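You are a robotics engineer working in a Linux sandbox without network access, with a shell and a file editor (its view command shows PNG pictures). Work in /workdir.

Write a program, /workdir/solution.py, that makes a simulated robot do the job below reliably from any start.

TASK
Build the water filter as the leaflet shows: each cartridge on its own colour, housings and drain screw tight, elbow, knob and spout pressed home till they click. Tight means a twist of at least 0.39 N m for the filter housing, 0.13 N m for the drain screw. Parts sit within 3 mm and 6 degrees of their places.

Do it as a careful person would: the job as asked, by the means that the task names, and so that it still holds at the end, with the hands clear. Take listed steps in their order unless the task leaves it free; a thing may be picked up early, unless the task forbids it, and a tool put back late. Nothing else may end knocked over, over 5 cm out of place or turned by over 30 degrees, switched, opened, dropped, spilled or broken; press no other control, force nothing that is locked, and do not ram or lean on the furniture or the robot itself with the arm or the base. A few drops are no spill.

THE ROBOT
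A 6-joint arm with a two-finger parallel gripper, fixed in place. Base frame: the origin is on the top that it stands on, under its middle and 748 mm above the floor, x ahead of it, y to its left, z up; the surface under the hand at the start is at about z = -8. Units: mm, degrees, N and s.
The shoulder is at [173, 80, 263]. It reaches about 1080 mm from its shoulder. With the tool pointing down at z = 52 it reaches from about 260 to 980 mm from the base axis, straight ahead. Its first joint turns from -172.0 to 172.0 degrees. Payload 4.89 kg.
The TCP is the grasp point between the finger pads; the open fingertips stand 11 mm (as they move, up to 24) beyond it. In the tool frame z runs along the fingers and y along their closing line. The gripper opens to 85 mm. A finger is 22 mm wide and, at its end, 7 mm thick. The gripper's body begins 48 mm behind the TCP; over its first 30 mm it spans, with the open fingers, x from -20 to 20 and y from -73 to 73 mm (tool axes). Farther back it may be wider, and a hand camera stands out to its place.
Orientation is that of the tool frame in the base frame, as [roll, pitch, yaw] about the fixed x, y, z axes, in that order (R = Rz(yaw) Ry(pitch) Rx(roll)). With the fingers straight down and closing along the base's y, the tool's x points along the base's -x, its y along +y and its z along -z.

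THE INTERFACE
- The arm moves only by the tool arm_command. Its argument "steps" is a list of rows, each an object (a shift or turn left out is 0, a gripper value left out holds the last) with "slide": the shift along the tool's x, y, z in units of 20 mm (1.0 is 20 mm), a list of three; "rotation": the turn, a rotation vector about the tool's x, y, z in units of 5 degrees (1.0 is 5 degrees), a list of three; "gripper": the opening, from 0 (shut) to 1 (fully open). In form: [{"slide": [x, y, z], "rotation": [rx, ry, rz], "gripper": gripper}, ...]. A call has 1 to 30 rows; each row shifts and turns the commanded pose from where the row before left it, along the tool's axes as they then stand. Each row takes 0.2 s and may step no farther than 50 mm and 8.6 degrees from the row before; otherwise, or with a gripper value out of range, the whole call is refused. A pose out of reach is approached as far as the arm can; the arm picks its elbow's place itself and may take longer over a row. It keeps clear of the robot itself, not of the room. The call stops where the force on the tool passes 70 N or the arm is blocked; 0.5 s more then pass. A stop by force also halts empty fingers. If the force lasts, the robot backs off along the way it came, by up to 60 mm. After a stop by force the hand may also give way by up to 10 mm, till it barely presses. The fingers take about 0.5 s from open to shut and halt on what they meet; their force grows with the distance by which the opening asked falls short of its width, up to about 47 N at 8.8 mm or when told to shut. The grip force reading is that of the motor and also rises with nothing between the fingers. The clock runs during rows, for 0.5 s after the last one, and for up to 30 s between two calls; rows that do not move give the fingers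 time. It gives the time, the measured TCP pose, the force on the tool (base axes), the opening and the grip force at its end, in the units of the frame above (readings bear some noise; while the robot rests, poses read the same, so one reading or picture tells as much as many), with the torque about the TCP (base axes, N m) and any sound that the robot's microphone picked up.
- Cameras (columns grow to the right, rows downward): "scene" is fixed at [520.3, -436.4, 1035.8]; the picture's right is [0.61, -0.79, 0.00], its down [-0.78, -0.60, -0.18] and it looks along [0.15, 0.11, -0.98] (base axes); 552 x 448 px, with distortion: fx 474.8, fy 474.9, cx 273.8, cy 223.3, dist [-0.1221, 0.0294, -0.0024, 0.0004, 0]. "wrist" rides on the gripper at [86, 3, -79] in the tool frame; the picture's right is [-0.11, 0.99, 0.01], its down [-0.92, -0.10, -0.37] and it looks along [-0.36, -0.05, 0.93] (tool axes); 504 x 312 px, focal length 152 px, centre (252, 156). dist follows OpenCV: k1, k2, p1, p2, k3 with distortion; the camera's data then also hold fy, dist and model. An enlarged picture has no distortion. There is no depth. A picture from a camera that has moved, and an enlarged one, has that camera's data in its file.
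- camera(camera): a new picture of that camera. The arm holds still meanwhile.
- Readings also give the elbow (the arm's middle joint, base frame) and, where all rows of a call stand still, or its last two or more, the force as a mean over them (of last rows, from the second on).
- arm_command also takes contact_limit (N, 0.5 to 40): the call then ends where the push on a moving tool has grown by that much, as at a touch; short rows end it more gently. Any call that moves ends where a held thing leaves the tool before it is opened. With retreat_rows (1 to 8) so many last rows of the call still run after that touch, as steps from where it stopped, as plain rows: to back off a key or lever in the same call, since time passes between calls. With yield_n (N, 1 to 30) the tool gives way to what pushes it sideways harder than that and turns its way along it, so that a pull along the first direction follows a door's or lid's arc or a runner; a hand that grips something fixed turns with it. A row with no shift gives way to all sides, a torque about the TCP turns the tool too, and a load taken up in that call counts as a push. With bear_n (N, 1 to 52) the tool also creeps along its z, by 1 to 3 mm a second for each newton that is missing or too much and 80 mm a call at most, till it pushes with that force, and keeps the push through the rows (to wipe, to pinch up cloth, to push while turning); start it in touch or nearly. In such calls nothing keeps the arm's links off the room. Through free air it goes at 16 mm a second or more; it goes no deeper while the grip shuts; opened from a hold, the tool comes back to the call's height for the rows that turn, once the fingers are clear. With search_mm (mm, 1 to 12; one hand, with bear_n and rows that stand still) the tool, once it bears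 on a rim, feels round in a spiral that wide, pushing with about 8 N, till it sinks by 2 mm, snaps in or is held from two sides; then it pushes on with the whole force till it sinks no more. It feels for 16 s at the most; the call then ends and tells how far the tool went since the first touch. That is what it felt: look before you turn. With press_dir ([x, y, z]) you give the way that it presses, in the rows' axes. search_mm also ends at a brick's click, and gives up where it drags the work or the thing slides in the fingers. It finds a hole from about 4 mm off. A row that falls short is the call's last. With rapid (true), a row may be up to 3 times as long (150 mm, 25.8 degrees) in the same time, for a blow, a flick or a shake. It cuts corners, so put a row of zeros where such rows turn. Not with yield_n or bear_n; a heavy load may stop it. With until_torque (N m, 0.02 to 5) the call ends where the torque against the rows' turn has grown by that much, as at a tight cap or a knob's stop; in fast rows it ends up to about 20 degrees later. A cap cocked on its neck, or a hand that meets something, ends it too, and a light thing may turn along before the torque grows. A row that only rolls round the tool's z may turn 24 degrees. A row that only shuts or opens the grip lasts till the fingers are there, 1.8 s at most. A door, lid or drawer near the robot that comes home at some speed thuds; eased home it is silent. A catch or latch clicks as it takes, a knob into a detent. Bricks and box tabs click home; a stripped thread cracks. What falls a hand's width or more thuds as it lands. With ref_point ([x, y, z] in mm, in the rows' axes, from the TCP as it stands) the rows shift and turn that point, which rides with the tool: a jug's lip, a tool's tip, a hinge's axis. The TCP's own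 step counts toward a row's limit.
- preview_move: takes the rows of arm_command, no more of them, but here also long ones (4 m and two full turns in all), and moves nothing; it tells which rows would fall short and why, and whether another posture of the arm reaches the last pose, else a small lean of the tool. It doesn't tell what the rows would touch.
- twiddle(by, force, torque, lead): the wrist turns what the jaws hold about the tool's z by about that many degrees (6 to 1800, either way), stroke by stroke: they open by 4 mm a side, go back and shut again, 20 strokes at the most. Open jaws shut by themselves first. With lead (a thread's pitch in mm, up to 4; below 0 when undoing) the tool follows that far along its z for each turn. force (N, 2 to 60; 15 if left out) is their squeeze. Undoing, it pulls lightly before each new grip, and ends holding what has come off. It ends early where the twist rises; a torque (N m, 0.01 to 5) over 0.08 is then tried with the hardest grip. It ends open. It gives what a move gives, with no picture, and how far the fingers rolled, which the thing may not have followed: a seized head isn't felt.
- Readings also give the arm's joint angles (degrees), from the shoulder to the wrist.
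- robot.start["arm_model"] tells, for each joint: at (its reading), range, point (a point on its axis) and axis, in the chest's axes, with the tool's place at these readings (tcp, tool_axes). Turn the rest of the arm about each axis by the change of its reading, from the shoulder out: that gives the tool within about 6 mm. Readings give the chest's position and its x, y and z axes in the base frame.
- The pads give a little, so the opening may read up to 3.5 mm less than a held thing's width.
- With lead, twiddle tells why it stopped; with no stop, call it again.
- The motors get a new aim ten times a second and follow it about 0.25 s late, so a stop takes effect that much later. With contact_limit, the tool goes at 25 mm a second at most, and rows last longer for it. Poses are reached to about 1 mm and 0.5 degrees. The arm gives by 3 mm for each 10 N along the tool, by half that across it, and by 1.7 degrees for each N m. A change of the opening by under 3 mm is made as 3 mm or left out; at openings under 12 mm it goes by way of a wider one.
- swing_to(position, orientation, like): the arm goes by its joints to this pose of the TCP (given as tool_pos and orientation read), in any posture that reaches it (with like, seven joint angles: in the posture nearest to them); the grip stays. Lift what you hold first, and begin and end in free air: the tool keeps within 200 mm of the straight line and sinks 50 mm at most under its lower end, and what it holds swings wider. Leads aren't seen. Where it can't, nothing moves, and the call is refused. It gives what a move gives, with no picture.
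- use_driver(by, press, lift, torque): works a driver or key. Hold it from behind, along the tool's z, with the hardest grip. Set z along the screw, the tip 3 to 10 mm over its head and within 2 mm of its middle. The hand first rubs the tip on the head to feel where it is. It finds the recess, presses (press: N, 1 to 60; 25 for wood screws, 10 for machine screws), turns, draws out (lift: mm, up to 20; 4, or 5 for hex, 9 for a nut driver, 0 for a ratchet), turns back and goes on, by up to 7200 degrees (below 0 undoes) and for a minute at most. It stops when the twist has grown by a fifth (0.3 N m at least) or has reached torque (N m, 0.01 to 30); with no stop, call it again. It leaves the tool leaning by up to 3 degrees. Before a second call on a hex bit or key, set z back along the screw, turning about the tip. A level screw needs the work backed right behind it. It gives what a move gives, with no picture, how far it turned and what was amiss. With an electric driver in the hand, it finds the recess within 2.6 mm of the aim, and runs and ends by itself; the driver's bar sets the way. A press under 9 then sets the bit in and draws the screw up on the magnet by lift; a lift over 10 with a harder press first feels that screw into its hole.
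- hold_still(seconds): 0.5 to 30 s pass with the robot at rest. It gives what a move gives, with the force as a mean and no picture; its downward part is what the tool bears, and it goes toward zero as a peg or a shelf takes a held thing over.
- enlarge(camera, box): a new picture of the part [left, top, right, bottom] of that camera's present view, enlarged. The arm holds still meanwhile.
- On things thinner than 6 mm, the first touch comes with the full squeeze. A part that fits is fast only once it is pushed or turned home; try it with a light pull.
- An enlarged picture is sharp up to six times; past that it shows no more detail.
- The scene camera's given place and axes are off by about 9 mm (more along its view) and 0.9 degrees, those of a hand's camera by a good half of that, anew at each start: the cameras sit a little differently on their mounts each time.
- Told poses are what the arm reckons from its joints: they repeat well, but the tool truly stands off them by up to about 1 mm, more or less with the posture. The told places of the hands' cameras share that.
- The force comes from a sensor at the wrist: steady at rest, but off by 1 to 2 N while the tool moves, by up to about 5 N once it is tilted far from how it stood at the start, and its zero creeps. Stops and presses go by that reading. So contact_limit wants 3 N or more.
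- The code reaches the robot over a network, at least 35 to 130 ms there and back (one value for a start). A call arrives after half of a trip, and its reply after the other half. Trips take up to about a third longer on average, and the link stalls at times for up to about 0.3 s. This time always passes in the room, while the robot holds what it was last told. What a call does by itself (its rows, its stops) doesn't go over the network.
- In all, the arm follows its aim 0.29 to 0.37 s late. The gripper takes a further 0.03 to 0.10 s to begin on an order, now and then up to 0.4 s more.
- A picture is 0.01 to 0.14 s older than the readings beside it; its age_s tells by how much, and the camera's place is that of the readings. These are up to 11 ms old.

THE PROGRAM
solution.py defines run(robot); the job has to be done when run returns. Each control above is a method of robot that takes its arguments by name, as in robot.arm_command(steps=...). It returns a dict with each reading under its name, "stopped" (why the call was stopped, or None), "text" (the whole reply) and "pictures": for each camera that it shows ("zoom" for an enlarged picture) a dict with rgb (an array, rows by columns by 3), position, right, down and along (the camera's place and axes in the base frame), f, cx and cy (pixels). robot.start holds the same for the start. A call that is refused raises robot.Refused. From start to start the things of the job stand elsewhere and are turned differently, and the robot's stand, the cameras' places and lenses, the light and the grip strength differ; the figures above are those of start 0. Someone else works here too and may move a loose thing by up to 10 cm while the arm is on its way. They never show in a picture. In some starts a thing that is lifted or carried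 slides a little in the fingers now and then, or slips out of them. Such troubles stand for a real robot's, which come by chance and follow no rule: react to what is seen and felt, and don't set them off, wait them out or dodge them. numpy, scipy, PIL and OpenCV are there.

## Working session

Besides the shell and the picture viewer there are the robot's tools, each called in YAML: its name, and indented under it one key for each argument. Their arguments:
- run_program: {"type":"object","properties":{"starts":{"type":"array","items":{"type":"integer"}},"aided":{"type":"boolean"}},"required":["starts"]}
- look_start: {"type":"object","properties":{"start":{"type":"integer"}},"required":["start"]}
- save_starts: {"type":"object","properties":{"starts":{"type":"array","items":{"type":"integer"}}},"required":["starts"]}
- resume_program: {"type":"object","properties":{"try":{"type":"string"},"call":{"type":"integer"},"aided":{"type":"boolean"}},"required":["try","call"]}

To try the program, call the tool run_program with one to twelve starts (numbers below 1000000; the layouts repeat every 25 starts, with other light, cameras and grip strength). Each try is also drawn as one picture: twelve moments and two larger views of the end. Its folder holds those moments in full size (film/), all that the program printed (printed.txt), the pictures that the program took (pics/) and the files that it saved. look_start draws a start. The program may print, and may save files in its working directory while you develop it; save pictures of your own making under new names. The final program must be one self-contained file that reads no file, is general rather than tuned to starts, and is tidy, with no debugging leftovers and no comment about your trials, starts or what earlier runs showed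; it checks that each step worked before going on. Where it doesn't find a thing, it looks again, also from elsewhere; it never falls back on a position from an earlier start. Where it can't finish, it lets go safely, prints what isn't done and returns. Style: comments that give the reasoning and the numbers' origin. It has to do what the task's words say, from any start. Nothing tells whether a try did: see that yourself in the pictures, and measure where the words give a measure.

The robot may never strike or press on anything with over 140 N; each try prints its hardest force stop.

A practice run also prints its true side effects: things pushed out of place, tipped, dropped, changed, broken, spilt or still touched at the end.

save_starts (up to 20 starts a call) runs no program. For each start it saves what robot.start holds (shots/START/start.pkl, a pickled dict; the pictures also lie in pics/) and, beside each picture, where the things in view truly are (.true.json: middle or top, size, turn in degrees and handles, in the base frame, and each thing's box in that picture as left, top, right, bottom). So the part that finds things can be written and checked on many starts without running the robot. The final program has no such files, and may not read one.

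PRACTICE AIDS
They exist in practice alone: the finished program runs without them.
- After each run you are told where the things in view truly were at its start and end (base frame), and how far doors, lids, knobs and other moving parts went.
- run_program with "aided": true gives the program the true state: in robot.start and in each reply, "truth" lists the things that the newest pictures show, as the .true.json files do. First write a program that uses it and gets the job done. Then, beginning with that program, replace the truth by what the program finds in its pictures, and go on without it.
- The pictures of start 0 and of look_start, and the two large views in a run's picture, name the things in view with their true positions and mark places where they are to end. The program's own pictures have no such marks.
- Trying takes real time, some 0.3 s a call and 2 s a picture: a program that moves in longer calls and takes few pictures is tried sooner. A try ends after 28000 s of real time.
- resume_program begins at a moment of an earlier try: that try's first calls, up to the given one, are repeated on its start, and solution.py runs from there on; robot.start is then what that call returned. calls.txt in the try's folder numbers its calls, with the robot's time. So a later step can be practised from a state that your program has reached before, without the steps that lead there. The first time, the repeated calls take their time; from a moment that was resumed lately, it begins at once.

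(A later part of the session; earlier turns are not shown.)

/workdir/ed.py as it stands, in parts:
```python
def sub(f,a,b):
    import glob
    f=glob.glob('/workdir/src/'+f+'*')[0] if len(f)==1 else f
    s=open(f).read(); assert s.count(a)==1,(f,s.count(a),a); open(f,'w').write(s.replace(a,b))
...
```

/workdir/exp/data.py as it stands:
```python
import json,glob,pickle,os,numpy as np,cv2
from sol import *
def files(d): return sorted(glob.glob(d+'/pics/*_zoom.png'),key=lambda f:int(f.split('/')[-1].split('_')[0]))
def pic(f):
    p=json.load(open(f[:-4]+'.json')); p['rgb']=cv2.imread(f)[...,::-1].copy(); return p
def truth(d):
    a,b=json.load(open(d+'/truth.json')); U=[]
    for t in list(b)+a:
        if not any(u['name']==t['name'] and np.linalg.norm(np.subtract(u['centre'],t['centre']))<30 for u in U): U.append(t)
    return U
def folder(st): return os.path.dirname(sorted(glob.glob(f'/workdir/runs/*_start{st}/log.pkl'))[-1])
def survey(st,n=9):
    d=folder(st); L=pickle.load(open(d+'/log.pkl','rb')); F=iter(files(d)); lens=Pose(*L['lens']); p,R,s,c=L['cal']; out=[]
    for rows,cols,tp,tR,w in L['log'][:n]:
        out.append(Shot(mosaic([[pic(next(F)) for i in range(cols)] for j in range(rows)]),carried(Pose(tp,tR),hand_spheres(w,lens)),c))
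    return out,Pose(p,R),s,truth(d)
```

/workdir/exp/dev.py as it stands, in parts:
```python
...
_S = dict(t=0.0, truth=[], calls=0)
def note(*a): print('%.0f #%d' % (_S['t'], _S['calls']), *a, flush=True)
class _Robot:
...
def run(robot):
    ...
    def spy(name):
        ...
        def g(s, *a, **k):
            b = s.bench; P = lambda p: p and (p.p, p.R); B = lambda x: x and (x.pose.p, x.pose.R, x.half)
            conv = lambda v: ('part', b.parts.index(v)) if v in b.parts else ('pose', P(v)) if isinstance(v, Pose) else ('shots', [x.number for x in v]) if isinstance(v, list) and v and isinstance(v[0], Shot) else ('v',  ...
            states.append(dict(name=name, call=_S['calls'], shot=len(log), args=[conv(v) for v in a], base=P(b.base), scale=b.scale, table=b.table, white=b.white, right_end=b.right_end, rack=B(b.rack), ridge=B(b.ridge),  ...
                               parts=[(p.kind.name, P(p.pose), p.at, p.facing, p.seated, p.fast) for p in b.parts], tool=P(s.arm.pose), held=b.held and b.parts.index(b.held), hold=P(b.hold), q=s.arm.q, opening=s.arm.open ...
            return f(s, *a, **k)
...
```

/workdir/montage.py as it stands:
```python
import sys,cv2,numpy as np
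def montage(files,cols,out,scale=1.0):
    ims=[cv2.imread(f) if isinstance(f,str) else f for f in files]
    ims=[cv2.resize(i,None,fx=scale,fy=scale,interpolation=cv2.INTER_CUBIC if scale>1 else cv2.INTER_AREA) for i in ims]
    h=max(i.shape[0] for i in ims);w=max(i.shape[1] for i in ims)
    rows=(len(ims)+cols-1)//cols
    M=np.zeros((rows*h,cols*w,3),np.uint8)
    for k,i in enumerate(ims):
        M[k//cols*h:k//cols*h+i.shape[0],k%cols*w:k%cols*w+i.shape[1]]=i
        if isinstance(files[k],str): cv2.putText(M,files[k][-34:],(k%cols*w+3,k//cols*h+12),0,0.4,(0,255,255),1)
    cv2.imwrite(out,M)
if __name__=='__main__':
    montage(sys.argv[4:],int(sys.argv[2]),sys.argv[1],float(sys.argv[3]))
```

```bash
cd /workdir; cat src/g_plan.py src/h_scout.py
```

```text
# --------------------------------------------------------------------------------------------------
# Planning: how to hold a part, where to look from, and how to get there without touching anything.
# --------------------------------------------------------------------------------------------------

ROOM = 12.0  # more room than this round the hand is no better
STRADDLE = 16.0  # the jaws come down this much wider than what they are to grip
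RELEASE = 10.0  # and open by this much to let go
LIFT = 20.0  # a straight lift that frees a part from any hole that it stands in
CLUTTER = 110.0  # a loose thing that has been moved unseen may stand this high over the table
DETOUR = 20.0  # the cost of setting a part down to grip it anew; an easy move costs about 10

Move = collections.namedtuple('Move', 'cost grasp goal')
cost_of = operator.attrgetter('cost')


def slant(tool):
    """The cost of leaning the hand: an upright one grips deepest and sees best."""
    return (angle_between(tool.z, -UP) / 25) ** 2


class Obstacles:
    def __init__(self, solids):
        self.solids = solids
        self.middles = np.reshape([solid.middle for solid in solids], (-1, 3))
        self.reaches = np.reshape([solid.reach for solid in solids], (-1, 1))

    def gaps(self, spheres):
        """How near the spheres come to each of the solids that are close by."""
        near = cdist(self.middles, spheres[:, :3]) < self.reaches + spheres[:, 3] + 2 * ROOM
        return [(solid.distance(spheres[row, :3]) - spheres[row, 3]).min()
                for solid, row in zip(self.solids, near) if row.any()]


class Grasp:
    """A pose of the tool on a part, and the part's width there."""

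    def __init__(self, tool, part_pose, width, cost):
        self.tool, self.width, self.cost = tool, width, cost
        self.hold = tool.inverse() @ part_pose
        self.opening = min(width + STRADDLE, FULL_OPENING)


class Planner:
    def __init__(self, arm, camera, bench):
        self.arm, self.kinematics, self.lens, self.bench = arm, arm.kinematics, camera.lens, bench

    def body(self, opening, load=()):
        """The hand, and the points of what it holds, as spheres in the tool frame."""
        hand = hand_spheres(opening, self.lens)
        # Only the fingertips are meant to come close to things; the rest is also less well measured.
        return np.concatenate([hand + np.outer(hand[:, 2] < -20, (0, 0, 0, 3)),
                               np.c_[np.reshape(load, (-1, 3)), np.ones(len(load))]])

    def gaps(self, pose, q, body, obstacles):
        """The gaps round hand and arm."""
        body = carried(pose, body)
        arm, links = self.kinematics.bulk(q)
        return np.array(obstacles.gaps(np.concatenate([body, arm + (0, 0, 0, 10)]))
                        + [(link.distance(body[:, :3]) - body[:, 3]).min() for link in links])

    def strain(self, pose, body, obstacles):
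        """A cost for being near things and near the joints' limits; infinite where it can't be."""
        q = self.kinematics.joints(pose)
        if q is None:
            return np.inf
        gaps = self.gaps(pose, q, body, obstacles)
        if gaps.min() < 0.5:
            return np.inf
        spare = np.minimum(q - self.kinematics.low, self.kinematics.high - q)
        return (np.sum(np.maximum(ROOM / gaps - 1, 0)) + np.sum(np.maximum(20 - spare, 0) ** 2) / 30
                + abs(q[5]) / 120)

    def height(self, pose, body):
        return (body[:, :3] @ pose.R[2] - body[:, 3]).min() + pose.p[2] - self.bench.table

    def lifted(self, pose, by):
        """The pose that much higher, and drawn in as far as the arm's reach then asks."""
        for inward in np.r_[0, np.geomspace(3, 300, 30)]:
            higher = pose.shifted(by * UP - inward * level(heading(pose.p)))
            if self.kinematics.joints(higher) is not None:
                return higher
        return pose

    def rise(self, pose, body, height, back=0.0, spacing=15.0):
        """Poses that lead back along the fingers and then up, till all of the body is that high."""
        way = [pose.shifted(-by * pose.z) for by in np.arange(0, back + 1, spacing)]
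        climb = height - self.height(way[-1], body)
        count = int(np.ceil(climb / spacing - 0.1))
        return way + [self.lifted(way[-1], climb * (k + 1) / count) for k in range(count)]

    def way_out(self, pose, opening, obstacles, height):
        """The cost and the poses of the better way for the open hand to go from the pose, or to come."""
        body, best = self.body(opening), (np.inf, None)
        for back in (0.0, 45.0):
            worst, way = 0.0, self.rise(pose, body, height, back)
            for at in way:
                worst = max(worst, back / 45 + self.strain(at, body, obstacles))
                if worst >= best[0]:
                    break
            if worst < best[0] or not back:
                best = worst, way
        return best

    def route(self, start, goal, body, obstacles):
        """Poses that lead up, across by the joints, and down to the goal."""
        best = (-np.inf, None)
        for height in ([0] if dist(start.p[:2], goal.p[:2]) < 100 else []) + [CLUTTER + 30, 190, 250, 330]:
            up, down = self.rise(start, body, height, spacing=30), self.rise(goal, body, height, spacing=30)[::-1]
            first, last = (self.kinematics.joints(pose) for pose in (up[-1], down[0]))
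            first = self.arm.q if first is None else first
            if last is None:
                continue
            over = [self.kinematics.chain(q)[1] for q in np.linspace(first, last, 21)]
            rows = sum(max(dist(a.p, b.p) / 36, a.angle_to(b) / 6.3) for a, b in zip(over, over[1:]))
            over = [self.kinematics.chain(q)[1] for q in np.linspace(first, last, int(rows) + 2)[1:-1]]
            over = [self.lifted(pose, max(height - self.height(pose, body), 0)) for pose in over]
            # The arm lags and cuts corners on its way across, so it needs more room there.
            spare = min((self.least_gap(pose, body, obstacles) - need
                         for leg, need in ((up[1:] + down[:-1], 1), (over, 18)) for pose in leg), default=0)
            if spare > best[0]:
                best = spare, up[1:] + up[-1:] + over + down[:1] + down
            if spare >= 0:
                break
        if best[0] < -12:
            raise Trouble('no free way there')
        return best[1]

    def least_gap(self, pose, body, obstacles):
        q = self.kinematics.joints(pose)
        return -99.0 if q is None else self.gaps(pose, q, body, obstacles).min()

    def viewpoint(self, points, body, part, earlier, distance):
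        """A pose that shows the points, which may be the part's, from another side than the earlier eyes."""
        target, options = points.mean(axis=0), []
        points = points[::len(points) // 40 + 1]
        # These sight lines (in the tool frame) pass the open fingers and lie well inside the picture.
        sights = unit([(-0.3, 0, 1), (0.1, 0, 1), (-0.2, 0.55, 1), (-0.2, -0.55, 1)])
        for azimuth, tilt, sight, far in itertools.product(range(0, 360, 30), range(-45, 46, 15), sights, (1, 1.4)):
            axes = tool_axes(heading(self.arm.pose.y) + azimuth, tilt)
            eye = target - far * distance * axes @ sight
            pose = Pose(eye - axes @ self.lens.p, axes)
            q = self.kinematics.joints(pose)
            if q is not None:
                alike = sum(max(45 - angle_between(eye - target, other - target), 0) for other in earlier)
                flat = max(angle_between(eye - target, UP) - 30, 0)
                options.append((np.abs(q - self.arm.q).max() / 10 + alike / 2 + flat / 3 + 5 * far, eye, pose))
        solids, obstacles = self.bench.solids(part), Obstacles(self.bench.obstacles(self.bench.held))
        best = (np.inf, None)
        for cost, eye, pose in sorted(options, key=lambda option: option[0]):
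            if cost < best[0] and self.height(pose, body) > CLUTTER:
                cost += 30 * hidden(points, eye, solids).mean()
                if cost < best[0] and self.least_gap(pose, body, obstacles) > 20:
                    best = cost, pose
        if best[1] is None:
            raise Trouble('no place to look from')
        return best[1]

    def grasps(self, part, pose, grips):
        """Every way to grip the part at that pose with the jaws level."""
        floor = self.bench.floor_at(pose @ part.shape.middle)
        for (rank, (x, z, width, closing)), twin in itertools.product(enumerate(grips), part.twins(pose)):
            width *= part.scale
            first = heading(twin.R.T @ cross(UP, twin.z))
            lines = [level(first + angle) for angle in range(0, 360, 15)] if closing is None else [closing, -closing]
            for line, tilt in itertools.product(lines @ twin.R.T, range(-60, 61, 10)):
                if abs(line[2]) < (0.2 if closing is None else 0.39):
                    axes = tool_axes(heading(line) + 90, tilt)
                    tip = twin @ (part.scale * np.array([x, 0, z])) + GRIP_DEPTH * part.scale * axes[:, 2]
                    # The lower corner of a tilted pad has to stay off what the part lies on.
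                    tip[2] = max(tip[2], floor + 1.1 + PAD_WIDTH / 2 * abs(axes[2, 0]))
                    tool = Pose(tip - tip_length(width) * axes[:, 2], axes)
                    failures = sum(tool.angle_to(other) < 25 for other in part.failed_grasps)
                    yield Grasp(tool, twin, width, 2 * rank + slant(tool) + 6 * failures)

    def picks(self, part, pose, grasps, others):
        """Those of the grasps that the hand can get to among the other solids, the best first."""
        around, including = Obstacles(others), Obstacles(others + part.solids(pose))
        queue = [(grasp.cost, number, 0, grasp) for number, grasp in enumerate(grasps)
                 if self.kinematics.joints(grasp.tool.shifted(LIFT * UP)) is not None]
        # Each further check can only add to a grasp's cost, so it is made only for the best so far.
        heapq.heapify(queue)
        while queue and queue[0][0] < np.inf:
            _, number, checks, grasp = heapq.heappop(queue)
            if checks == 0:
                grasp.cost += self.strain(grasp.tool, self.body(grasp.width), around) / 2
            elif checks == 1:
                grasp.cost += self.way_out(grasp.tool, grasp.opening, including, self.hover(part, pose))[0]
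            else:
                yield grasp
                continue
            heapq.heappush(queue, (grasp.cost, number, checks + 1, grasp))

    def hover(self, part, pose):
        """The height from which the hand comes down on a part."""
        return max(CLUTTER, (pose @ part.shape.skin)[:, 2].max() + 20 - self.bench.table)

    def put_cost(self, part, grasp, pose, drop, around):
        """The cost of setting the part down at the pose, from that far above, and leaving it."""
        tool, opening = pose @ grasp.hold.inverse(), grasp.width + RELEASE
        cost = self.strain(tool.shifted(drop * UP), self.body(opening), around)
        jutting = np.c_[pose @ part.jutting, np.zeros(len(part.jutting))]
        if cost == np.inf or pose.z[2] > 0.9 and min(around.gaps(jutting), default=ROOM) < 6:
            return np.inf
        including = Obstacles(around.solids + part.solids(pose))
        return cost + self.way_out(tool, opening, including, self.hover(part, pose))[0]

    def moves(self, part, pose, goal, drop, any_heading=False):
        """Ways to bring the part from the pose to the goal, the best first."""
        period = 0 if any_heading else part.kind.period
        pivot = goal.p if abs(goal.z[2]) > 0.5 else goal @ part.shape.middle
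        grasps = []
        for grasp in self.grasps(part, pose, part.kind.grips):
            # A round part that is laid down is rolled so that the hand comes from above.
            rolls = part.kind.period < 360 and abs(goal.z[2]) < 0.5
            grasp.goal = goal @ Pose(R=turn(-UP * heading(grasp.hold.R[2]) * rolls))
            tool = grasp.goal @ grasp.hold.inverse()
            if tool.z[2] < -0.45 and abs(tool.y[2]) < 0.5:
                grasp.cost += slant(tool)
                grasps.append(grasp)
        around, known, best = Obstacles(self.bench.obstacles(part)), {}, {}
        for grasp in self.picks(part, pose, grasps, around.solids):
            if best and grasp.cost > min(map(cost_of, best.values())) + 12 * any_heading:
                break
            facing = heading((grasp.goal @ grasp.hold.inverse()).y)
            for spin in np.arange(0, 360, period) if period else np.arange(0, 360, 15) - facing:
                put = grasp.goal.turned(turn(UP * spin), pivot)
                tool = put @ grasp.hold.inverse()
                key = (*np.round(np.r_[tool.p / 2, 20 * tool.x]), len(part.jutting) and round(heading(put.y)))
                if key not in known:
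                    known[key] = self.put_cost(part, grasp, put, drop, around)
                cost, sector = grasp.cost + known[key], round(heading(put.x + put.z) / 30) % 12
                if cost < best.get(sector, [np.inf])[0]:
                    best[sector] = Move(cost, grasp, put)
        return sorted(best.values(), key=cost_of)

    def moves_aside(self, part):
        return sorted((move for goal in self.bench.spare_poses(part)
                       for move in self.moves(part, part.pose, goal, LIFT, any_heading=True)), key=cost_of)

    def move_to_seat(self, part, pose):
        """The best move into the seat. A part that has to face a certain way may get there by stages."""
        seat, drop = self.bench.seat(part, part.kind.rest), part.scale * (part.kind.entry - part.kind.rest) + LIFT
        moves = self.moves(part, pose, seat, drop) + [Move(np.inf, None, None)]
        if part.kind.period == 360 and moves[0].cost > 1.5 * DETOUR:
            wrong = pose.angle_to(seat) if dist(pose.p, seat.p) < 9 else 360
            moves += [Move(cost + DETOUR * (1 + put.angle_to(seat) / 180), grasp, put)
                      for cost, grasp, put in self.moves(part, pose, seat, drop, any_heading=True)
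                      if put.angle_to(seat) < wrong - 25]
        return min(moves, key=cost_of)

    def next_move(self, part):
        """The move into the seat, or else one to a spot where the part can be gripped better."""
        best = self.move_to_seat(part, part.pose)
        bearable = (3 + (part.kind.period == 360)) * DETOUR
        for move in self.moves_aside(part) if best.cost > bearable else ():
            if move.cost + bearable < best.cost:
                onward = self.move_to_seat(part, move.goal).cost
                best = min(best, move._replace(cost=move.cost + DETOUR + onward), key=cost_of)
        if best.cost == np.inf:
            raise Trouble('no way to grip it')
        return best

    def pick_cost(self, part, more=()):
        """The cost of just getting hold of the part, perhaps with more solids in the way."""
        grasps = self.grasps(part, part.pose, part.kind.grips) if part.pose else ()
        picks = self.picks(part, part.pose or Pose(), grasps, self.bench.obstacles(part) + list(more))
        return next(map(cost_of, picks), np.inf)

    def hemmed_in(self, part):
        """Whether the part will be much harder to get at once the housings stand on the base."""
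        housings = [rod.placed(Pose(self.bench.on_base(at, HOUSING.home)), part.scale)
                    for at in BOSSES for rod in HOUSING.rods]
        return (min(rod.distance(part.middle) for rod in housings) < 150
                and self.pick_cost(part, housings) > self.pick_cost(part) + 2 * DETOUR)

    def way_to_unload(self, part, grasp):
        """The spare pose in which the part, held as it is, is best set down."""
        around, options = Obstacles(self.bench.obstacles(part)), [Move(np.inf, grasp, None)]
        rolls = range(0, 360, part.kind.period or 30)
        for rest, spin, roll in itertools.product(self.bench.spare_poses(part), range(0, 360, 45), rolls):
            goal = rest.turned(turn(UP * spin), rest @ part.shape.middle) @ Pose(R=turn(UP * roll))
            cost = slant(goal @ grasp.hold.inverse())
            if cost < 8:
                options.append(Move(cost + self.put_cost(part, grasp, goal.shifted(2 * UP), LIFT, around), grasp, goal))
        return min(options, key=cost_of).goal

    def rolls(self, point, opening, obstacles):
        """The widest run of poses, 5 degrees apart, in which the upright hand has room at the point."""
        body, runs = self.body(opening), [[]]
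        upright = Pose(point, tool_axes(heading(point) + 180))
        q = self.kinematics.joints(upright)
        for roll in range(-165, 166, 5) if q is not None else ():
            pose = upright @ Pose(R=turn(UP * (roll - q[5])))
            if self.least_gap(pose, body, obstacles) > 0.5:
                runs[-1].append(pose)
            else:
                runs.append([])
        if not any(runs):
            raise Trouble('no room for the hand there')
        return max(runs, key=len)


# --------------------------------------------------------------------------------------------------
# Looking round: the robot moves its camera to find the base and the parts.
# --------------------------------------------------------------------------------------------------

# Views of the whole bench as heading from the base's, distance and tilt: two of the near half and
# two of the far one. They are taken from above the leaflets, which stand 290 mm high.
OVERVIEWS = [(28, 450, 0), (9, 740, -15), (-16, 770, -20), (-22, 450, 0)]
OVERVIEW_HEIGHT = 420.0
SURE = 0.45  # in a close view, a part is there if this share of its outline is


class Scout:
    def __init__(self, robot):
        self.arm = Arm(robot)
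        self.camera, self.bench = Camera(self.arm), Bench()
        self.planner = Planner(self.arm, self.camera, self.bench)

    def body(self):
        part = self.bench.held
        return self.planner.body(self.arm.opening, self.bench.hold @ part.shape.skin if part else ())

    def keep_track(self):
        """Update where the held part is. Jaws that have shut have lost it."""
        bench = self.bench
        if bench.held:
            bench.held.pose = self.arm.pose @ bench.hold
            if self.arm.opening < 2:
                bench.held = None
                raise Trouble('it has slipped out of the jaws')

    def travel(self, goal):
        arm, bench = self.arm, self.bench
        arm.unloaded()
        way = self.planner.route(arm.pose, goal, self.body(), Obstacles(bench.obstacles(bench.held)))
        arm.follow(way + [goal])
        self.keep_track()
        if arm.stopped:
            raise (Trouble if 'left the tool' in arm.stopped else Blocked)(arm.stopped)

    def overview(self, bearing, radius, tilt):
        self.travel(Pose(radius * level(bearing) + OVERVIEW_HEIGHT * UP, tool_axes(bearing + 180, tilt)))
        return self.camera.panorama()

    def overviews(self):
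        return [self.overview(heading(self.bench.base.p) + aside, radius, tilt) for aside, radius, tilt in OVERVIEWS]

    def survey(self):
        """Find the base, learn the camera's error on it, and take stock of the parts."""
        bench, camera = self.bench, self.camera
        for bearing in (-15, 25, -55, 65):
            shots = [self.overview(bearing, 520, 0)]
            base, scale, share = find_base(shots)
            if share > 0.45:
                break
        else:
            raise Trouble('the filter base is nowhere to be seen')
        bench.base = base
        shots += self.overviews()
        base, scale, camera.correction = calibrate(base, scale, shots, camera.correction, (18, 6, 2))
        bench.set_up(base, scale, shots)
        close = self.round_base()
        base, bench.scale, camera.correction = calibrate(base, scale, shots + close, camera.correction, (9, 2, 1))
        bench.boards = [board.placed(base @ bench.base.inverse()) for board in bench.boards]
        bench.base, bench.table = base, base.p[2]
        bench.discs = bench.disc_colours(close)
        bench.take_stock(shots)

    def round_base(self):
        """Close views of the base. The camera's offset shows only where the hand turns between them."""
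        bench, planner = self.bench, self.planner
        points = bench.base @ Shape(BASE_RODS, bench.scale).skin
        body, obstacles = self.body(), Obstacles(bench.obstacles())
        shots = []
        for aside, tilt in ((110, 35), (180, 20), (180, -30), (260, -20)):
            axes = tool_axes(heading(bench.base.p) + aside, tilt)
            pose = Pose(points.mean(axis=0) - axes @ (self.camera.lens.p + 280 * unit((-0.1, 0, 1))), axes)
            # The parts aren't found yet; the tallest of them stands 160 mm high.
            pose = planner.rise(pose, body, 185)[-1]
            if planner.least_gap(pose, body, obstacles) > 20:
                self.travel(pose)
                shots.append(self.camera.look(points, 15, 0.6))
        return shots

    def views(self, part, points, distance, pixel_size):
        """Pictures of the points from two sides."""
        shots = []
        for _ in range(2):
            self.travel(self.planner.viewpoint(points, self.body(), part, [shot.eye for shot in shots], distance))
            shots.append(self.camera.look(points, 15, pixel_size))
        return shots

    def glance(self, part, spread=RESTING):
        """Refine the part's pose in a picture from where the hand is. False if it isn't there."""
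        return self.match(part, [self.camera.look(part.pose @ part.shape.skin)], spread)

    def inspect(self, part):
        """The same, but more freely and from two sides."""
        return self.match(part, self.views(part, part.pose @ part.shape.skin, 230, 0.45), LOOSE)

    def match(self, part, shots, spread):
        solids = self.bench.solids(part)
        pose, share = fit(part.shape, part.pose, shots, spread, 5.0, solids)
        # A long part that has shifted along its axis still has its flanks in place, so look round too.
        other, rival = seek(part.shape, [part.pose], ground_grid((0, 0), 15, 0, 1.2), shots, spread, solids)
        if rival > share + 0.05:
            note('  rival %.2f %.2f' % (share, rival), other.p - pose.p)  # DEV
            pose, share = other, rival
        note('  match', part.kind.name, len(shots), '%.2f' % share, pose @ part.shape.middle - part.middle, '%.1f' % angle_between(pose.z, part.pose.z), _true(part, pose))  # DEV
        if share > SURE:
            part.pose = pose
        return share > SURE

    def find(self, part):
        """Find a part that may not be where it was: there, then round there, then all over the bench."""
        bench = self.bench
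        if part.pose and self.inspect(part):
            return
        for centre, radius in ([(part.middle, 170)] if part.pose else []) + [(bench.centre, BENCH_RADIUS)]:
            places = bench.places(centre, radius)
            shots = self.overviews() if radius == BENCH_RADIUS else self.views(part, places, 330, 1.1)
            part.pose = None
            for _, part.pose in bench.candidates(part, shots, places)[:3]:
                if self.inspect(part):
                    bench.place_walls()
                    return
            part.pose = None
        raise Trouble('it is nowhere to be seen')

    def sight_base(self):
        """Measure the base anew from where the hand is. False if it had to be sought from elsewhere."""
        bench = self.bench
        shape = bench.assembly()
        solids = [solid for part in bench.parts if part.pose and not part.seated for solid in part.solids()]
        shot = self.camera.look(bench.base @ shape.skin, 15, 0.9)
        pose, share = fit(shape, bench.base, [shot], FLAT, 5.0, solids)
        note('  base %.2f' % share, pose.p - bench.base.p, '%.2f' % pose.angle_to(bench.base), pose.p)  # DEV
        if share > 0.33:
            bench.move_base(pose)
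            return True
        for radius, sweep in ((130, 30), (200, 180)):
            places = ground_grid(bench.base.p, radius + 100, bench.table + 50, 40)
            shots = self.views(None, places, 2 * radius + 120, 1.1)
            poses = [bench.base.turned(turn(UP * yaw)) for yaw in np.arange(-sweep, sweep, 2.5)]
            pose, share = seek(shape, poses, ground_grid((0, 0), radius, 0), shots, FLAT)
            note('  base sought %.2f' % share, pose.p - bench.base.p, '%.2f' % pose.angle_to(bench.base), pose.p)  # DEV
            if share > 0.33:
                bench.move_base(pose)
                return False
        raise Trouble('the base is nowhere to be seen')

    def sight_seat(self, part):
        """The same, and most closely where the part is to go."""
        bench = self.bench
        if not self.sight_base():
            return False
        seat = bench.seat(part, 0)
        guide = Shape(PORT_RODS if part.kind.entry == PORT_TOP else BOSS_RODS, bench.scale)
        shot = self.camera.look(seat @ guide.skin, 8, 0.3)
        solids = [solid for solid in bench.solids() if solid.distance(seat @ guide.skin).max() > 2]
        pose, share = fit(guide, seat, [shot], (0.7, 0.7, 0.01, 0.01, 0.01, 0.01), 2.0, solids)
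        note('  guide %.2f' % share, pose.p - seat.p)  # DEV
        if share > 0.3:
            bench.move_base(bench.base.shifted(pose.p - seat.p))
        return True

    def sight_hold(self):
        """See whether the held part has slid in the jaws, and allow for it."""
        arm, bench = self.arm, self.bench
        part, pose, shape = bench.held, arm.pose @ bench.hold, bench.held.shape
        pads = arm.pose @ Pose((tip_length(arm.opening) - GRIP_DEPTH) * UP)
        shot = self.camera.look(pose @ shape.skin, 15)
        stayed = fit(shape, pose, [shot], np.full(6, 0.3), 1.5, frame=pads)[1]
        slid, share = fit(shape, pose, [shot], SLIPPED, 5.0, frame=pads)
        if stayed < SURE:
            shot = self.camera.look(pose @ shape.skin, 20 + shape.reach, 0.6)
            poses = [pose.turned(turn(angle * pads.y), pads.p) for angle in np.arange(-45, 45, 120 / shape.reach)]
            shifts = ground_grid((0, 0), 18, 0, 1.5)[:, [0, 2, 1]] @ pads.R.T
            slid, share = max((slid, share), seek(shape, poses, shifts, [shot], SLIPPED, frame=pads),
                              key=lambda found: found[1])
        # One view tells little along its sight lines, so only a shift across them counts.
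        before, after = pose @ shape.skin, slid @ shape.skin
        aside = np.linalg.norm(np.cross(after - before, unit(before - shot.eye)), axis=1).max()
        note('  in hand %.2f %.2f aside %.1f' % (stayed, share, aside), arm.pose.R.T @ (slid @ shape.middle - pose @ shape.middle), turn_vector(arm.pose.R.T @ slid.R @ pose.R.T @ arm.pose.R), _true(part, pose), _true(part, slid))  # DEV
        if aside > 1.2 and share > max(stayed + 0.05, 0.3):
            bench.hold = arm.pose.inverse() @ slid
        self.keep_track()
```

```bash
cd /workdir; cat src/d_vision.py; cat exp/rp.py; cat build.py ed.py
```

```text
# --------------------------------------------------------------------------------------------------
# Vision. Light, colours and exposure vary, so parts are told by their outlines and by how they
# stand out from what is round them, never by a fixed colour.
# --------------------------------------------------------------------------------------------------

# Each tone as a function of the logarithms of red, green and blue, so that gain drops out.
TONES = {'light': lambda r, g, b: np.minimum(np.minimum(r, g), b),
         'dark': lambda r, g, b: -np.maximum(np.maximum(r, g), b),
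         'red': lambda r, g, b: r - g,
         'yellow': lambda r, g, b: 0.7 * g - b}
DIRECTIONS = 8
FINE = 64


def sample(image, pixels, mode=cv2.INTER_LINEAR):
    """The image at an array of (column, row); OpenCV takes under 32768 of them in a line."""
    flat = np.clip(pixels, -9, 9999).astype(np.float32).reshape(1, -1, 2)
    values = [cv2.remap(image, flat[:, first:first + 32000], None, mode)[0]
              for first in range(0, flat.shape[1], 32000)]
    return np.concatenate(values or [image[0, :0]]).reshape(pixels.shape[:-1] + image.shape[2:])


def joined(tiles):
    """Tiles stacked top to bottom, their exposures evened out at the seams."""
    steps = [np.median((above[-1] + 1.0) / (below[0] + 1.0), axis=0) for above, below in zip(tiles, tiles[1:])]
    gains = np.cumprod([np.ones(3)] + steps, axis=0)
    gains = np.float32(gains / np.median(gains, axis=0))
    return np.concatenate([tile * gain for tile, gain in zip(tiles, gains)])


def mosaic(rows):
    """One picture from rows of adjoining enlarged ones."""
    strips = [joined([tile['rgb'].swapaxes(0, 1) for tile in row]).swapaxes(0, 1) for row in rows]
    return dict(rows[0][0], rgb=np.ascontiguousarray(joined(strips)))


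def camera_pose(picture):
    axes = np.column_stack([picture['right'], picture['down'], picture['along']])
    return Pose(picture['position'], Rotation.from_matrix(axes).as_matrix())


class Shot:
    """A picture of the hand's camera, with the hand (spheres in the base frame) masked out."""

    def __init__(self, picture, hand, correction):
        self.told, self.told_focus = camera_pose(picture), picture['f']
        self.centre = np.array([picture['cx'], picture['cy']]) - 0.5
        self.correct(correction)
        # Whole numbers, FINE to a grey level, take half the memory of floats.
        self.image = (FINE * cv2.GaussianBlur(picture['rgb'], (0, 0), 0.9)).astype(np.uint16)
        # Most of a picture is flat, so its weaker slopes tell the grain.
        self.grain = max(0.7, float(np.percentile(np.linalg.norm(self.slopes(self.lattice(6))[..., 0], axis=2), 35)))
        self.open = self.beside(hand)
        self.maps = {}

    def correct(self, correction):
        """Apply the camera's true offset (3), turn (3) and change of focal length (percent)."""
        self.camera = self.told @ Pose(correction[:3], turn(correction[3:6]))
        self.eye = self.camera.p
        self.focus = self.told_focus * (1 + correction[6] / 100)

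    @property
    def rgb(self):
        return self.image / np.float32(FINE)

    def colours(self, pixels):
        return sample(self.image, pixels) / np.float32(FINE)

    def slopes(self, pixels):
        """How the three colours change there, to the right and downward."""
        return np.stack([self.colours(pixels + way) - self.colours(pixels - way) for way in np.eye(2)], axis=-1) / 2

    def lattice(self, spacing):
        steps = (np.arange((spacing - 1) / 2, size, spacing) for size in self.image.shape[1::-1])
        return np.stack(np.meshgrid(*steps), axis=-1)

    def beside(self, hand):
        """A mask of the pixels that the hand leaves open; it is worked out for every sixth."""
        hand = hand[self.camera.local(hand[:, :3])[:, 2] > hand[:, 3]]
        toward = hand[:, :3] - self.eye
        grazing = np.sqrt(dot(toward, toward) - hand[:, 3] ** 2)
        free = np.uint8([np.all(row @ toward.T < grazing, axis=1) for row in self.rays(self.lattice(6))])
        mask = cv2.resize(free, self.image.shape[1::-1], interpolation=cv2.INTER_NEAREST)
        return cv2.erode(mask, np.ones((7, 7), np.uint8), borderValue=0)

    def project(self, points):
        local = self.camera.local(points)
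        return self.centre + self.focus * local[..., :2] / np.maximum(local[..., 2:], 1e-3)

    def rays(self, pixels):
        flat = (pixels - self.centre) / self.focus
        return unit(np.concatenate([flat, np.ones_like(flat[..., :1])], axis=-1)) @ self.camera.R.T

    def pixel_size(self, point):
        return dist(point, self.eye) / self.focus

    def shows(self, points):
        return sample(self.open, self.project(points), cv2.INTER_NEAREST) > 0

    def contrast(self, tone):
        """How far each pixel stands out in that tone from the ground, 75 pixels round it: 0 to 255."""
        if tone not in self.maps:
            value = cv2.blur(TONES[tone](*cv2.split(np.log(self.rgb + 8))), (3, 3))
            ground = cv2.morphologyEx(cv2.blur(value, (9, 9)), cv2.MORPH_OPEN, np.ones((75, 75), np.uint8))
            self.maps[tone] = np.uint8(255 * np.clip((value - ground) / 0.6, 0, 1))
        return self.maps[tone]

    def line_map(self):
        """For each direction, stacked: how plainly a line of it passes within 2 pixels."""
        if 'lines' not in self.maps:
            cos = sin = 0
            for channel in cv2.split(self.image):
                right, down = (cv2.Sobel(channel, cv2.CV_32F, x, 1 - x, scale=1 / 8 / FINE) for x in (1, 0))
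                cos, sin = cos + right * right - down * down, sin + 2 * right * down
            power = np.hypot(cos, sin) + 1e-6
            weight = 255 * power / (power + np.float32(5 * self.grain) ** 2)
            layers = []
            for angle in np.linspace(0, 2 * np.pi, DIRECTIONS, endpoint=False, dtype=np.float32):
                match = np.maximum(-(cos * np.cos(angle) + sin * np.sin(angle)) / power, 0)
                layers.append(cv2.dilate((weight * match * match).astype(np.uint8), np.ones((5, 5), np.uint8)))
            self.maps['lines'] = np.stack(layers) * self.open
        return self.maps['lines']

    def outline(self, shape, pose, spacing, solids=()):
        """The points of a part's outline that this picture shows, and their directions in it."""
        points, tangents = shape.outline(pose, self.eye, spacing)
        seen = self.shows(points) & ~hidden(points, self.eye, solids)
        points, tangents = points[seen], tangents[seen]
        return points, unit(self.project(points + 0.1 * tangents) - self.project(points))


class Camera:
    """Takes enlarged pictures with the hand's camera."""

    def __init__(self, arm):
        self.arm, self.picture = arm, arm.robot.start['pictures']['wrist']
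        self.lens = arm.pose.inverse() @ camera_pose(self.picture)
        self.frame = np.array(self.picture['rgb'].shape[1::-1], float)
        self.correction = np.zeros(7)

    def tiles(self, low, high, zoom):
        """The region between two corners of the plain picture, enlarged piece by piece."""
        tile = self.frame / zoom
        counts = np.clip(np.ceil((high - low) / tile - 0.05), 1, int(zoom)).astype(int)
        first = np.clip((low + high - counts * tile) / 2, 0, self.frame - counts * tile)

        def piece(corner):
            box = np.r_[corner, np.minimum(corner + tile, self.frame)]
            return self.arm.robot.enlarge(camera='wrist', box=box.clip(0).tolist())['pictures']['zoom']

        rows = [[piece(first + tile * (i, j)) for i in range(counts[0])] for j in range(counts[1])]
        return Shot(mosaic(rows), carried(self.arm.pose, hand_spheres(self.arm.opening, self.lens)), self.correction)

    def panorama(self):
        return self.tiles(0 * self.frame, self.frame, 3)

    def look(self, points, margin=10.0, pixel_size=0.45):
        """A picture of the points and so much round them, in which a pixel spans no more than that."""
        local = (self.arm.pose @ self.lens).local(points)
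        scale = self.picture['f'] / np.maximum(local[:, 2:], 20)
        middle = self.picture['cx'], self.picture['cy']
        low = np.clip(middle + ((local[:, :2] - margin) * scale).min(axis=0), 0, self.frame - 1)
        high = np.clip(middle + ((local[:, :2] + margin) * scale).max(axis=0), low + 1, self.frame)
        # Past six times an enlargement shows nothing more.
        zoom = max(min(self.frame / (high - low)), round(1 / (pixel_size * np.median(scale))))
        return self.tiles(low, high, min(zoom, 6))


class Edges:
    """The edges that a picture shows within reach (in mm) of a part's outline."""

    def __init__(self, shot, shape, pose, reach, solids=()):
        self.shot, self.size = shot, shot.pixel_size(pose @ shape.middle)
        spacing = max(2.5 * self.size, 1.0)
        points, along = shot.outline(shape, pose, spacing, solids)
        normals = along[:, ::-1] * (1, -1)
        span = max(1.5, reach / self.size)
        step = max(0.5, span / 16)
        offsets = step * np.arange(-np.ceil(span / step) - 1, np.ceil(span / step) + 2)
        pixels = shot.project(points)[:, None] + offsets[:, None] * normals[:, None]
        slopes = shot.slopes(pixels)
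        crossing, running = (np.linalg.norm(dot(slopes, way[:, None, None]), axis=2) for way in (normals, along))
        before, here, after = crossing[:, :-2], crossing[:, 1:-1], crossing[:, 2:]
        # An edge is a peak that runs within 27 degrees of the outline; the nearer one is preferred.
        peaks = (here > before) & (here >= after) & (here > 2 * running[:, 1:-1]) & (here > 2.5 * shot.grain)
        merit = peaks * np.sqrt(here) * np.exp(-0.8 * (offsets[1:-1] / span) ** 2)
        rows = np.flatnonzero(peaks.any(axis=1))
        best = rows, merit[rows].argmax(axis=1)
        between = 0.5 * (before - after)[best] / (before - 2 * here + after)[best]
        self.points, self.normals = points[rows], normals[rows]
        self.pixels = pixels[:, 1:-1][best] + (step * between)[:, None] * self.normals
        self.sought, self.length = len(points), len(points) * spacing
        self.tolerance = 0.35 + 0.6 * self.size

    def misses(self, motion=Pose()):
        """How far the outline, so moved, is from these edges, in mm."""
        return dot(self.shot.project(motion @ self.points) - self.pixels, self.normals) * self.size


def robust_step(misses, start, spread, soft):
    """A Gauss-Newton step that makes the misses small, discounting those well over soft.

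    The unknowns stand at start, and are drawn to zero with the given standard deviations.
    """
    now = misses(0 * start)
    slopes = np.column_stack([(misses(1e-3 * way) - now) / 1e-3 for way in np.eye(len(start))])
    prior = np.diag(1 / np.square(spread))
    step = 0 * start
    for _ in range(6):
        # Neighbouring edge points err alike, so each counts as a tenth of a measurement.
        weights = 0.1 / (soft ** 2 + (now + slopes @ step) ** 2)
        step = -np.linalg.solve(slopes.T * weights @ slopes + prior, slopes.T @ (weights * now) + prior @ start)
    return step


def fit(shape, pose, shots, spread, reach=4.0, solids=(), frame=None):
    """Pull a part's outline onto the edges in the pictures.

    spread: how freely it shifts along and turns about the axes of frame, by default level axes
    through its middle. Gives its pose, and the share of the outline in view that lies on edges.
    """
    frame = frame or Pose(pose @ shape.middle)
    guess, change = pose, np.zeros(6)

    def motion(x):
        return frame @ Pose(x[:3], turn(x[3:])) @ frame.inverse()

    for span in np.geomspace(reach, 0.8, 2 + int(2 * np.log(max(reach, 1)))):
        found = [Edges(shot, shape, pose, span, solids) for shot in shots]
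        tolerance = np.concatenate([np.full(len(edges.points), edges.tolerance) for edges in found])
        undo = motion(change).inverse()

        def misses(step):
            moved = motion(change + step) @ undo
            return np.concatenate([edges.misses(moved) for edges in found])

        step = robust_step(misses, change, spread, np.maximum(span / 3, tolerance / 2))
        hits = np.sum(np.abs(misses(step)) < tolerance)
        change = change + step
        pose = motion(change) @ guess
    # The ten added points keep a scrap of outline from passing for the whole.
    return pose, hits / (sum(edges.sought for edges in found) + 10)


def ground_grid(centre, radius, height, spacing=3.5):
    """Level points that fill a circle."""
    steps = np.arange(-radius, radius + 1e-6, spacing)
    x, y = (values.ravel() for values in np.meshgrid(steps, steps))
    return np.c_[x + centre[0], y + centre[1], np.full(len(x), height)][np.hypot(x, y) <= radius]


def standing_out(shots, tone, places, pattern, solids):
    """The mean contrast at a pattern of points over each place, in the pictures that show it."""
    total, count = np.zeros((2, len(places)))
    middles = places + pattern.mean(axis=0)
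    for shot in shots:
        seen = np.flatnonzero(shot.shows(middles))
        seen = seen[~hidden(middles[seen], shot.eye, solids)]
        total[seen] += sample(shot.contrast(tone), shot.project(places[seen] + pattern[:, None])).mean(axis=0)
        count[seen] += 1
    return total / np.maximum(count, min(len(shots), 1.4))


def line_scores(shape, pose, shifts, shots, solids=()):
    """How well the part's outline lies on lines, for each of these shifts of its pose."""
    total, count = np.zeros(len(shifts)), 12
    for shot in shots:
        points, along = shot.outline(shape, pose, np.clip(shape.reach / 8, 3, 7), solids)
        layers = np.round(np.arctan2(along[:, 1], along[:, 0]) / np.pi * DIRECTIONS).astype(int) % DIRECTIONS
        lines = shot.line_map()
        pixels = np.clip(shot.project(points + shifts[:, None]) + 0.5, 0, np.array(lines.shape[:0:-1]) - 1)
        total += lines[layers, pixels[..., 1].astype(int), pixels[..., 0].astype(int)].sum(axis=1) / 255
        count += len(points)
    return total / count


def seek(shape, poses, shifts, shots, spread, solids=(), frame=None):
    """As fit, from those of the poses and their shifts that suit the pictures best."""
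    scores = np.array([line_scores(shape, pose, shifts, shots, solids) for pose in poses])
    guesses = [poses[k].shifted(shifts[scores[k].argmax()]) for k in np.argsort(-scores.max(axis=1))[:3]]
    return max((fit(shape, guess, shots, spread, 3.0, solids, frame) for guess in guesses), key=lambda found: found[1])


def top_view(shot, image, corner, size, spacing):
    """The image laid onto a level rectangle that begins at the corner; x runs along its columns."""
    row = corner + np.outer(np.arange(0, size[0], spacing), EX)
    return sample(image, np.float32([shot.project(row + y * EY) for y in np.arange(0, size[1], spacing)]))


def peaks_of(image, window, count):
    """The (column, row) of the highest local maxima."""
    rows, columns = np.nonzero((image == ndimage.maximum_filter(image, window)) & (image > 0))
    return np.c_[columns, rows][np.argsort(-image[rows, columns])[:count]]


def base_guesses(shot):
    """Poses and scales of the base, from pairs of bull's-eyes such as its bosses make."""
    # The table is about level with the robot's foot, which puts the bosses near this height.
    corner, spacing = np.r_[shot.eye[:2] - 600, 40.0], 1.5
    view = top_view(shot, np.log(shot.rgb[..., 2] + 8) * shot.open, corner, (1200, 1200), spacing)
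    slope = cv2.Sobel(view, -1, 1, 0) + 1j * cv2.Sobel(view, -1, 0, 1)
    doubled = (slope ** 2 / (np.abs(slope) ** 2 + 0.2)).astype(np.complex64)
    x, y = np.meshgrid(*[spacing * np.arange(-18, 19)] * 2)
    pattern = np.exp(2j * np.arctan2(y, x)) * (np.abs(np.hypot(x, y) - 16) < 11)
    roundness = cv2.filter2D(doubled.real, -1, pattern.real) + cv2.filter2D(doubled.imag, -1, pattern.imag)
    centres = corner + spacing * np.c_[peaks_of(roundness, 21, 7), np.zeros(7)]
    for middle, end in itertools.permutations(centres, 2):
        scale = dist(middle, end) / BOSS_PITCH
        if 0.85 < scale < 1.4:
            for yaw in heading(end - middle) + np.array([0, 180]):
                axes = turn(UP * yaw)
                yield Pose(middle - axes @ (BOSSES[0] + 39 * UP) * scale, axes), scale


def calibrate(pose, scale, shots, correction, reaches):
    """Fit the base's pose and scale together with the camera's error, from views of the base."""
    # The camera's error is told to be about 5 mm and 0.5 degrees; the base may be anywhere.
    spread = np.r_[5, 5, 9, 0.5, 0.5, 0.5, 0.5, np.full(5, 50.0)]
    for reach in reaches:
        found = []
        for shot in shots:
            shot.correct(correction)
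            shape = Shape(BASE_RODS, scale)
            # Each view is matched on its own first: they don't agree until the camera is known.
            shifts = ground_grid((0, 0), reach, 0, 1.5)
            near = pose.shifted(shifts[line_scores(shape, pose, shifts, [shot]).argmax()]) if reach > 3 else pose
            near, share = fit(shape, near, [shot], (9, 9, 9, 0.01, 0.01, 3), min(reach, 2.5))
            if share > 0.4:
                edges = Edges(shot, shape, near, 0.8)
                edges.points = near.local(edges.points)
                found.append(edges)
        if len(found) < 2:
            raise Trouble('the base shows in too few views')

        def moved(x):
            return pose.shifted(x[7:10]).turned(turn(UP * x[10]))

        def misses(x):
            for edges in found:
                edges.shot.correct(correction + x[:7])
            grown = Pose(moved(x).p, moved(x).R * (1 + x[11] / 100))
            return np.concatenate([edges.misses(grown) for edges in found])

        soft = np.concatenate([np.full(len(edges.points), edges.tolerance / 2) for edges in found])
        step = robust_step(misses, np.r_[correction, np.zeros(5)], spread, np.maximum(soft, reach / 15))
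        pose, scale, correction = moved(step), scale * (1 + step[11] / 100), correction + step[:7]
    for shot in shots:
        shot.correct(correction)
    return pose, scale, correction


def find_base(shots):
    """The likeliest pose and scale of the base, and the share of its outline that is there."""
    best = (None, 1.0, 0.0)
    for shot in shots:
        for pose, scale in base_guesses(shot):
            pose, share = fit(Shape(BASE_RODS, scale), pose, [shot], (9, 9, 9, 0.01, 0.01, 3))
            if share > best[2] and shot.shows(pose @ (np.array(PORTS + BOSSES) * scale)).sum() >= 5:
                best = pose, scale, share
    return best


"replay: R=Run('018_start0'); f,args,shots=R.at(call,name) rebuilds the Fitter at a logged call; draw(shot,[(shape,pose,colour)])"
import sys; sys.path+=['.','exp']
from data import *
import types,sol,builtins
from montage import montage
np.set_printoptions(precision=1,suppress=True,linewidth=200)
sol.note=lambda *a:print(*a); sol._true=lambda *a:''
class Run:
    def __init__(s,name):
        s.d=glob.glob('/workdir/runs/'+name)[0]; s.L=pickle.load(open(s.d+'/log.pkl','rb')); s.F=files(s.d); s.lens=Pose(*s.L['lens'])
        s.first=np.r_[0,np.cumsum([r*c for r,c,*_ in s.L['log']])]; s.states=s.L['states']; s.st=int(s.d.split('start')[-1].split('_')[0])
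    def shot(s,n):
        rows,cols,tp,tR,w=s.L['log'][n]; F=iter(s.F[s.first[n]:])
        sh=Shot(mosaic([[pic(next(F)) for i in range(cols)] for j in range(rows)]),carried(Pose(tp,tR),hand_spheres(w,s.lens)),s.L['cal'][3]); sh.tool=Pose(tp,tR); return sh
    def at(s,call,name=None):
        return s.build(min((x for x in s.states if name in (None,x['name'])),key=lambda x:abs(x['call']-call)))
    def build(s,x):
        f=Fitter(types.SimpleNamespace(start=pickle.load(open('shots/%d/start.pkl'%(s.st%25),'rb')))); b=f.bench
        f.camera.lens=f.planner.lens=s.lens
        P=lambda p:p and Pose(*p); B=lambda v:v and Box(-v[2],v[2],Pose(v[0],v[1]))
        b.base,b.scale,b.table,b.white,b.right_end,b.rack,b.ridge,b.boards=P(x['base']),x['scale'],x['table'],x['white'],x['right_end'],B(x['rack']),B(x['ridge']),[B(v) for v in x['boards']]
        b.centre=P(s.states[0]['base']).p
        for name,pose,at,facing,seated,fast in x['parts']:
            p=Part([k for k,_ in KIT if k.name==name][0],b.scale,P(pose)); p.at,p.facing,p.seated,p.fast=at,facing,seated,fast; b.parts.append(p)
        f.arm.pose=f.arm.aim=P(x['tool']); f.arm.q=x['q']; f.arm.opening=x['opening']
        if x.get('held') is not None: b.held,b.hold=b.parts[x['held']],P(x['hold'])
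        b.place_walls()
        args=[b.parts[v] if t=='part' else P(v) if t=='pose' else [s.shot(n) for n in v] if t=='shots' else v for t,v in x['args']]
        n=iter(range(x['shot'],9999)); f.camera.look=lambda *a,**k:s.shot(next(n))
        return f,args,x
def draw(shot,items,solids=(),size=620,crop=None,gain=1.3):
    im=np.clip(shot.rgb[...,::-1]*gain,0,255).astype('u1'); lo=np.zeros(2)
    if crop is not None:
        px=shot.project(crop); lo=np.clip(px.min(0)-25,0,None).astype(int); hi=(px.max(0)+25).astype(int); im=im[lo[1]:hi[1],lo[0]:hi[0]]
    k=size/max(im.shape); im=cv2.resize(im,None,fx=k,fy=k,interpolation=cv2.INTER_CUBIC)
    for (shape,pose),c in zip(items,[(0,255,0),(255,0,255),(0,255,255),(255,255,0)]*9):
        for u in (shot.project(shot.outline(shape,pose,7*shot.pixel_size(pose@shape.middle)/k,solids)[0])-lo+0.5)*k-0.5: cv2.circle(im,tuple((u*16).astype(int)),12,c,-1,cv2.LINE_AA,4)
    return im
import sys,glob
src=''.join(open(f).read() for f in sorted(glob.glob('/workdir/src/*.py')))
for f in sys.argv[1:]: src+='\n'+(open(f).read() if f.endswith('.py') else f)+'\n'
open('/workdir/solution.py','w').write(src.rstrip()+'\n')
open('/workdir/sol.py','w').write(''.join(open(f).read() for f in sorted(glob.glob('/workdir/src/*.py'))))
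compile(src,'solution.py','exec')
def sub(f,a,b):
    import glob
    f=glob.glob('/workdir/src/'+f+'*')[0] if len(f)==1 else f
    s=open(f).read(); assert s.count(a)==1,(f,s.count(a),a); open(f,'w').write(s.replace(a,b))
def cut(f,a,b,new):
    "replace from the start of a up to (not including) b"
    import glob
    f=glob.glob('/workdir/src/'+f+'*')[0] if len(f)==1 else f
    s=open(f).read(); assert s.count(a)==1,(f,s.count(a),a); i=s.index(a); j=s.index(b,i+1) if b else len(s); open(f,'w').write(s[:i]+new+s[j:])
```

```bash
cd /workdir; pkill -f mem.txt; sort -k2 -n tmp/mem.txt | tail -2; python3 - <<'E'
from ed import *
sub('exp/dev.py',"def note(*a): print('%.0f #%d' % (_S['t'], _S['calls']), *a, flush=True)","_N = open('notes.txt', 'w'); _print = print\ndef note(*a): _print('%.0f #%d' % (_S['t'], _S['calls']), *a, file=_N, flush=True)\ndef print(*a): note('PRINT', *a); _print(*[str(x)[:90] for x in a], flush=True)")
sub('exp/dev.py',"('v', v if isinstance(v, (int, float, tuple, str)) else None)","('v', v if type(v) in (int, float, tuple, str) else None)")
E
ls runs/020_start202; grep -n "PART\|base \|: \|HEARD\|STOP" runs/020_start202/printed.txt | awk 'NR>28' | cut -c1-170 | head -60
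```

```text
16:19:57 2372 18 15 293 15 301 15 15 288 298 15 300 15 293 15 279 15 290
16:20:12 2374 18 15 293 15 301 15 15 288 298 15 300 15 293 15 279 15 290
calls.txt
film
film.png
log.pkl
pics
printed.txt
solution.py
146:448 #306   down [-0.  -1.   4.8] [0.5 0.2 0. ] stopped in row 5: the force on the tool 
152:455 #311 PART 9 housing 76.0
159:478 #323   base 0.67 [ 0.2 -0.  -0. ] 0.37 [ 688.  -344.1   -6.4]
162:488 #330   down [0.2 1.  6.1] [ 2.  -1.4 -2.7] stopped in row 3: the force on the tool 
163:494 #332     STOP stopped in row 4: it sank and bears again, or is held from two sides; the commanded pose is now the measured one
166:501 #338   base 0.70 [ 1.2  1.7 -0. ] 0.63 [ 689.2 -342.4   -6.4]
169:511 #345   down [0.6 1.3 3.6] [ 4.8 -3.6 -6.1] stopped in row 5: the force on the tool 
170:516 #347     STOP stopped in row 4: it sank and bears again, or is held from two sides; the commanded pose is now the measured one
173:524 #352   base 0.06 [-0.5 -1.8  0. ] 1.35 [ 688.7 -344.2   -6.4]
174:528 #353     HEARD thud
175:532 #358   base sought 0.39 [-45.6 -15.5   0. ] 10.80 [ 643.6 -357.9   -6.4]
177:541 #362   base 0.38 [-0.6  1.   0. ] 0.49 [ 643.  -356.9   -6.4]
180:550 #368   down [-0.8 -1.7 34.6] [ 0.2 -0.7 -0.4] stopped in row 15: the force on the tool
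182:555 #371   down [-0.9 -2.2 18.3] [ 0.2 -0.7  1.6] stopped in row 5: the force on the tool 
184:576 #375   down [-3.1 -4.9 13.3] [-1.2  0.9  1.3] stopped in row 1: the force on the tool 
186:housing: it won't go into its seat
196:654 #414   base 0.37 [2.3 0.9 0. ] 1.38 [ 645.3 -356.    -6.4]
199:663 #420   down [ 1.5  0.4 11.4] [ 0.1 -1.   0. ] stopped in row 18: the force on the tool
202:672 #426   base 0.37 [3.  1.1 0. ] 1.81 [ 648.3 -354.8   -6.4]
205:681 #432   down [-0.  -0.6 12.5] [ 0.  -0.4  0.3] stopped in row 18: the force on the tool
207:686 #436   down [-0.9 -0.4  9.4] [ 0.7 -0.9  1.1] stopped in row 3: the force on the tool 
210:711 #443   base 0.39 [ 2.9 -3.1  0. ] 0.04 [ 651.2 -357.9   -6.4]
213:721 #449   down [ 0.8  0.1 12.6] [ 0.1 -0.2  1.6] stopped in row 18: the force on the tool
214:730 #451     STOP stopped in row 4: it sank and bears again, or is held from two sides; the commanded pose is now the measured one
216:733 #453   down [-4.7 -2.4  8.1] [ 0.  -0.2  0.8] stopped in row 3: the force on the tool 
217:740 #455     STOP stopped in row 4: it sank and bears again, or is held from two sides; the commanded pose is now the measured one
220:747 #460   base 0.33 [-1.4  0.8  0. ] 0.18 [ 649.8 -357.1   -6.4]
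221:753 #466   base sought 0.40 [-0.4 -0.2  0. ] 0.45 [ 650.8 -358.1   -6.4]
222:housing: it won't go into its seat
229:housing: the jaws missed it
236:815 #500     STOP stopped in row 5: the held thing left the tool; the commanded pose is now the measured one
237:housing: it has slipped out of the jaws
250:902 #586   base 0.45 [ 1.7 -1.9  0. ] 0.50 [ 652.5 -360.1   -6.4]
253:912 #593   down [-0.5 -0.7  9.6] [-0.7 -0.1  1.4] stopped in row 3: the force on the tool 
254:928 #595     STOP stopped in row 4: it sank and bears again, or is held from two sides; the commanded pose is now the measured one
256:931 #597   down [-3.  -8.   4.5] [0.6 0.7 0.1] stopped in row 4: the force on the tool 
259:957 #605   base 0.17 [ 3.9 -4.   0. ] 0.85 [ 656.4 -364.    -6.4]
260:962 #611   base sought 0.34 [ 3.8 -8.5  0. ] 0.31 [ 656.3 -368.5   -6.4]
262:970 #616   base 0.49 [ 2.2 -3.   0. ] 0.82 [ 658.6 -371.5   -6.4]
265:979 #622   down [-0.5 -0.8 10.3] [-0.9  0.8  1.1] stopped in row 18: the force on the tool
267:1001 #626   down [-1.5 -5.4  6.7] [-0.1  0.9  0.9] stopped in row 3: the force on the tool 
269:1022 #630   down [-0.7 -5.3  4.7] [2.2 3.7 1.5] stopped in row 3: the force on the tool 
272:1047 #639   base 0.46 [-0.1 -1.5 -0. ] 0.70 [ 658.4 -373.    -6.4]
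275:1057 #645   down [-1.6 -0.8 10.7] [-2.  -0.1 -1. ] stopped in row 18: the force on the tool
277:1078 #649   down [-1.6 -2.4  6.2] [-2.3  0.9  1.8] stopped in row 3: the force on the tool 
279:housing: it won't go into its seat
288:housing: it is nowhere to be seen
292:housing: it is nowhere to be seen
298:housing: it is nowhere to be seen
304:housing: it is nowhere to be seen
310:housing: it is nowhere to be seen
315:housing: it is nowhere to be seen
320:housing: it is nowhere to be seen
321:Not done: housing, housing, housing, drain screw, elbow, knob, spout
331:_pickle.PicklingError: Can't pickle <class '<run_path>.Move'>: import of module '<run_path>' failed
```

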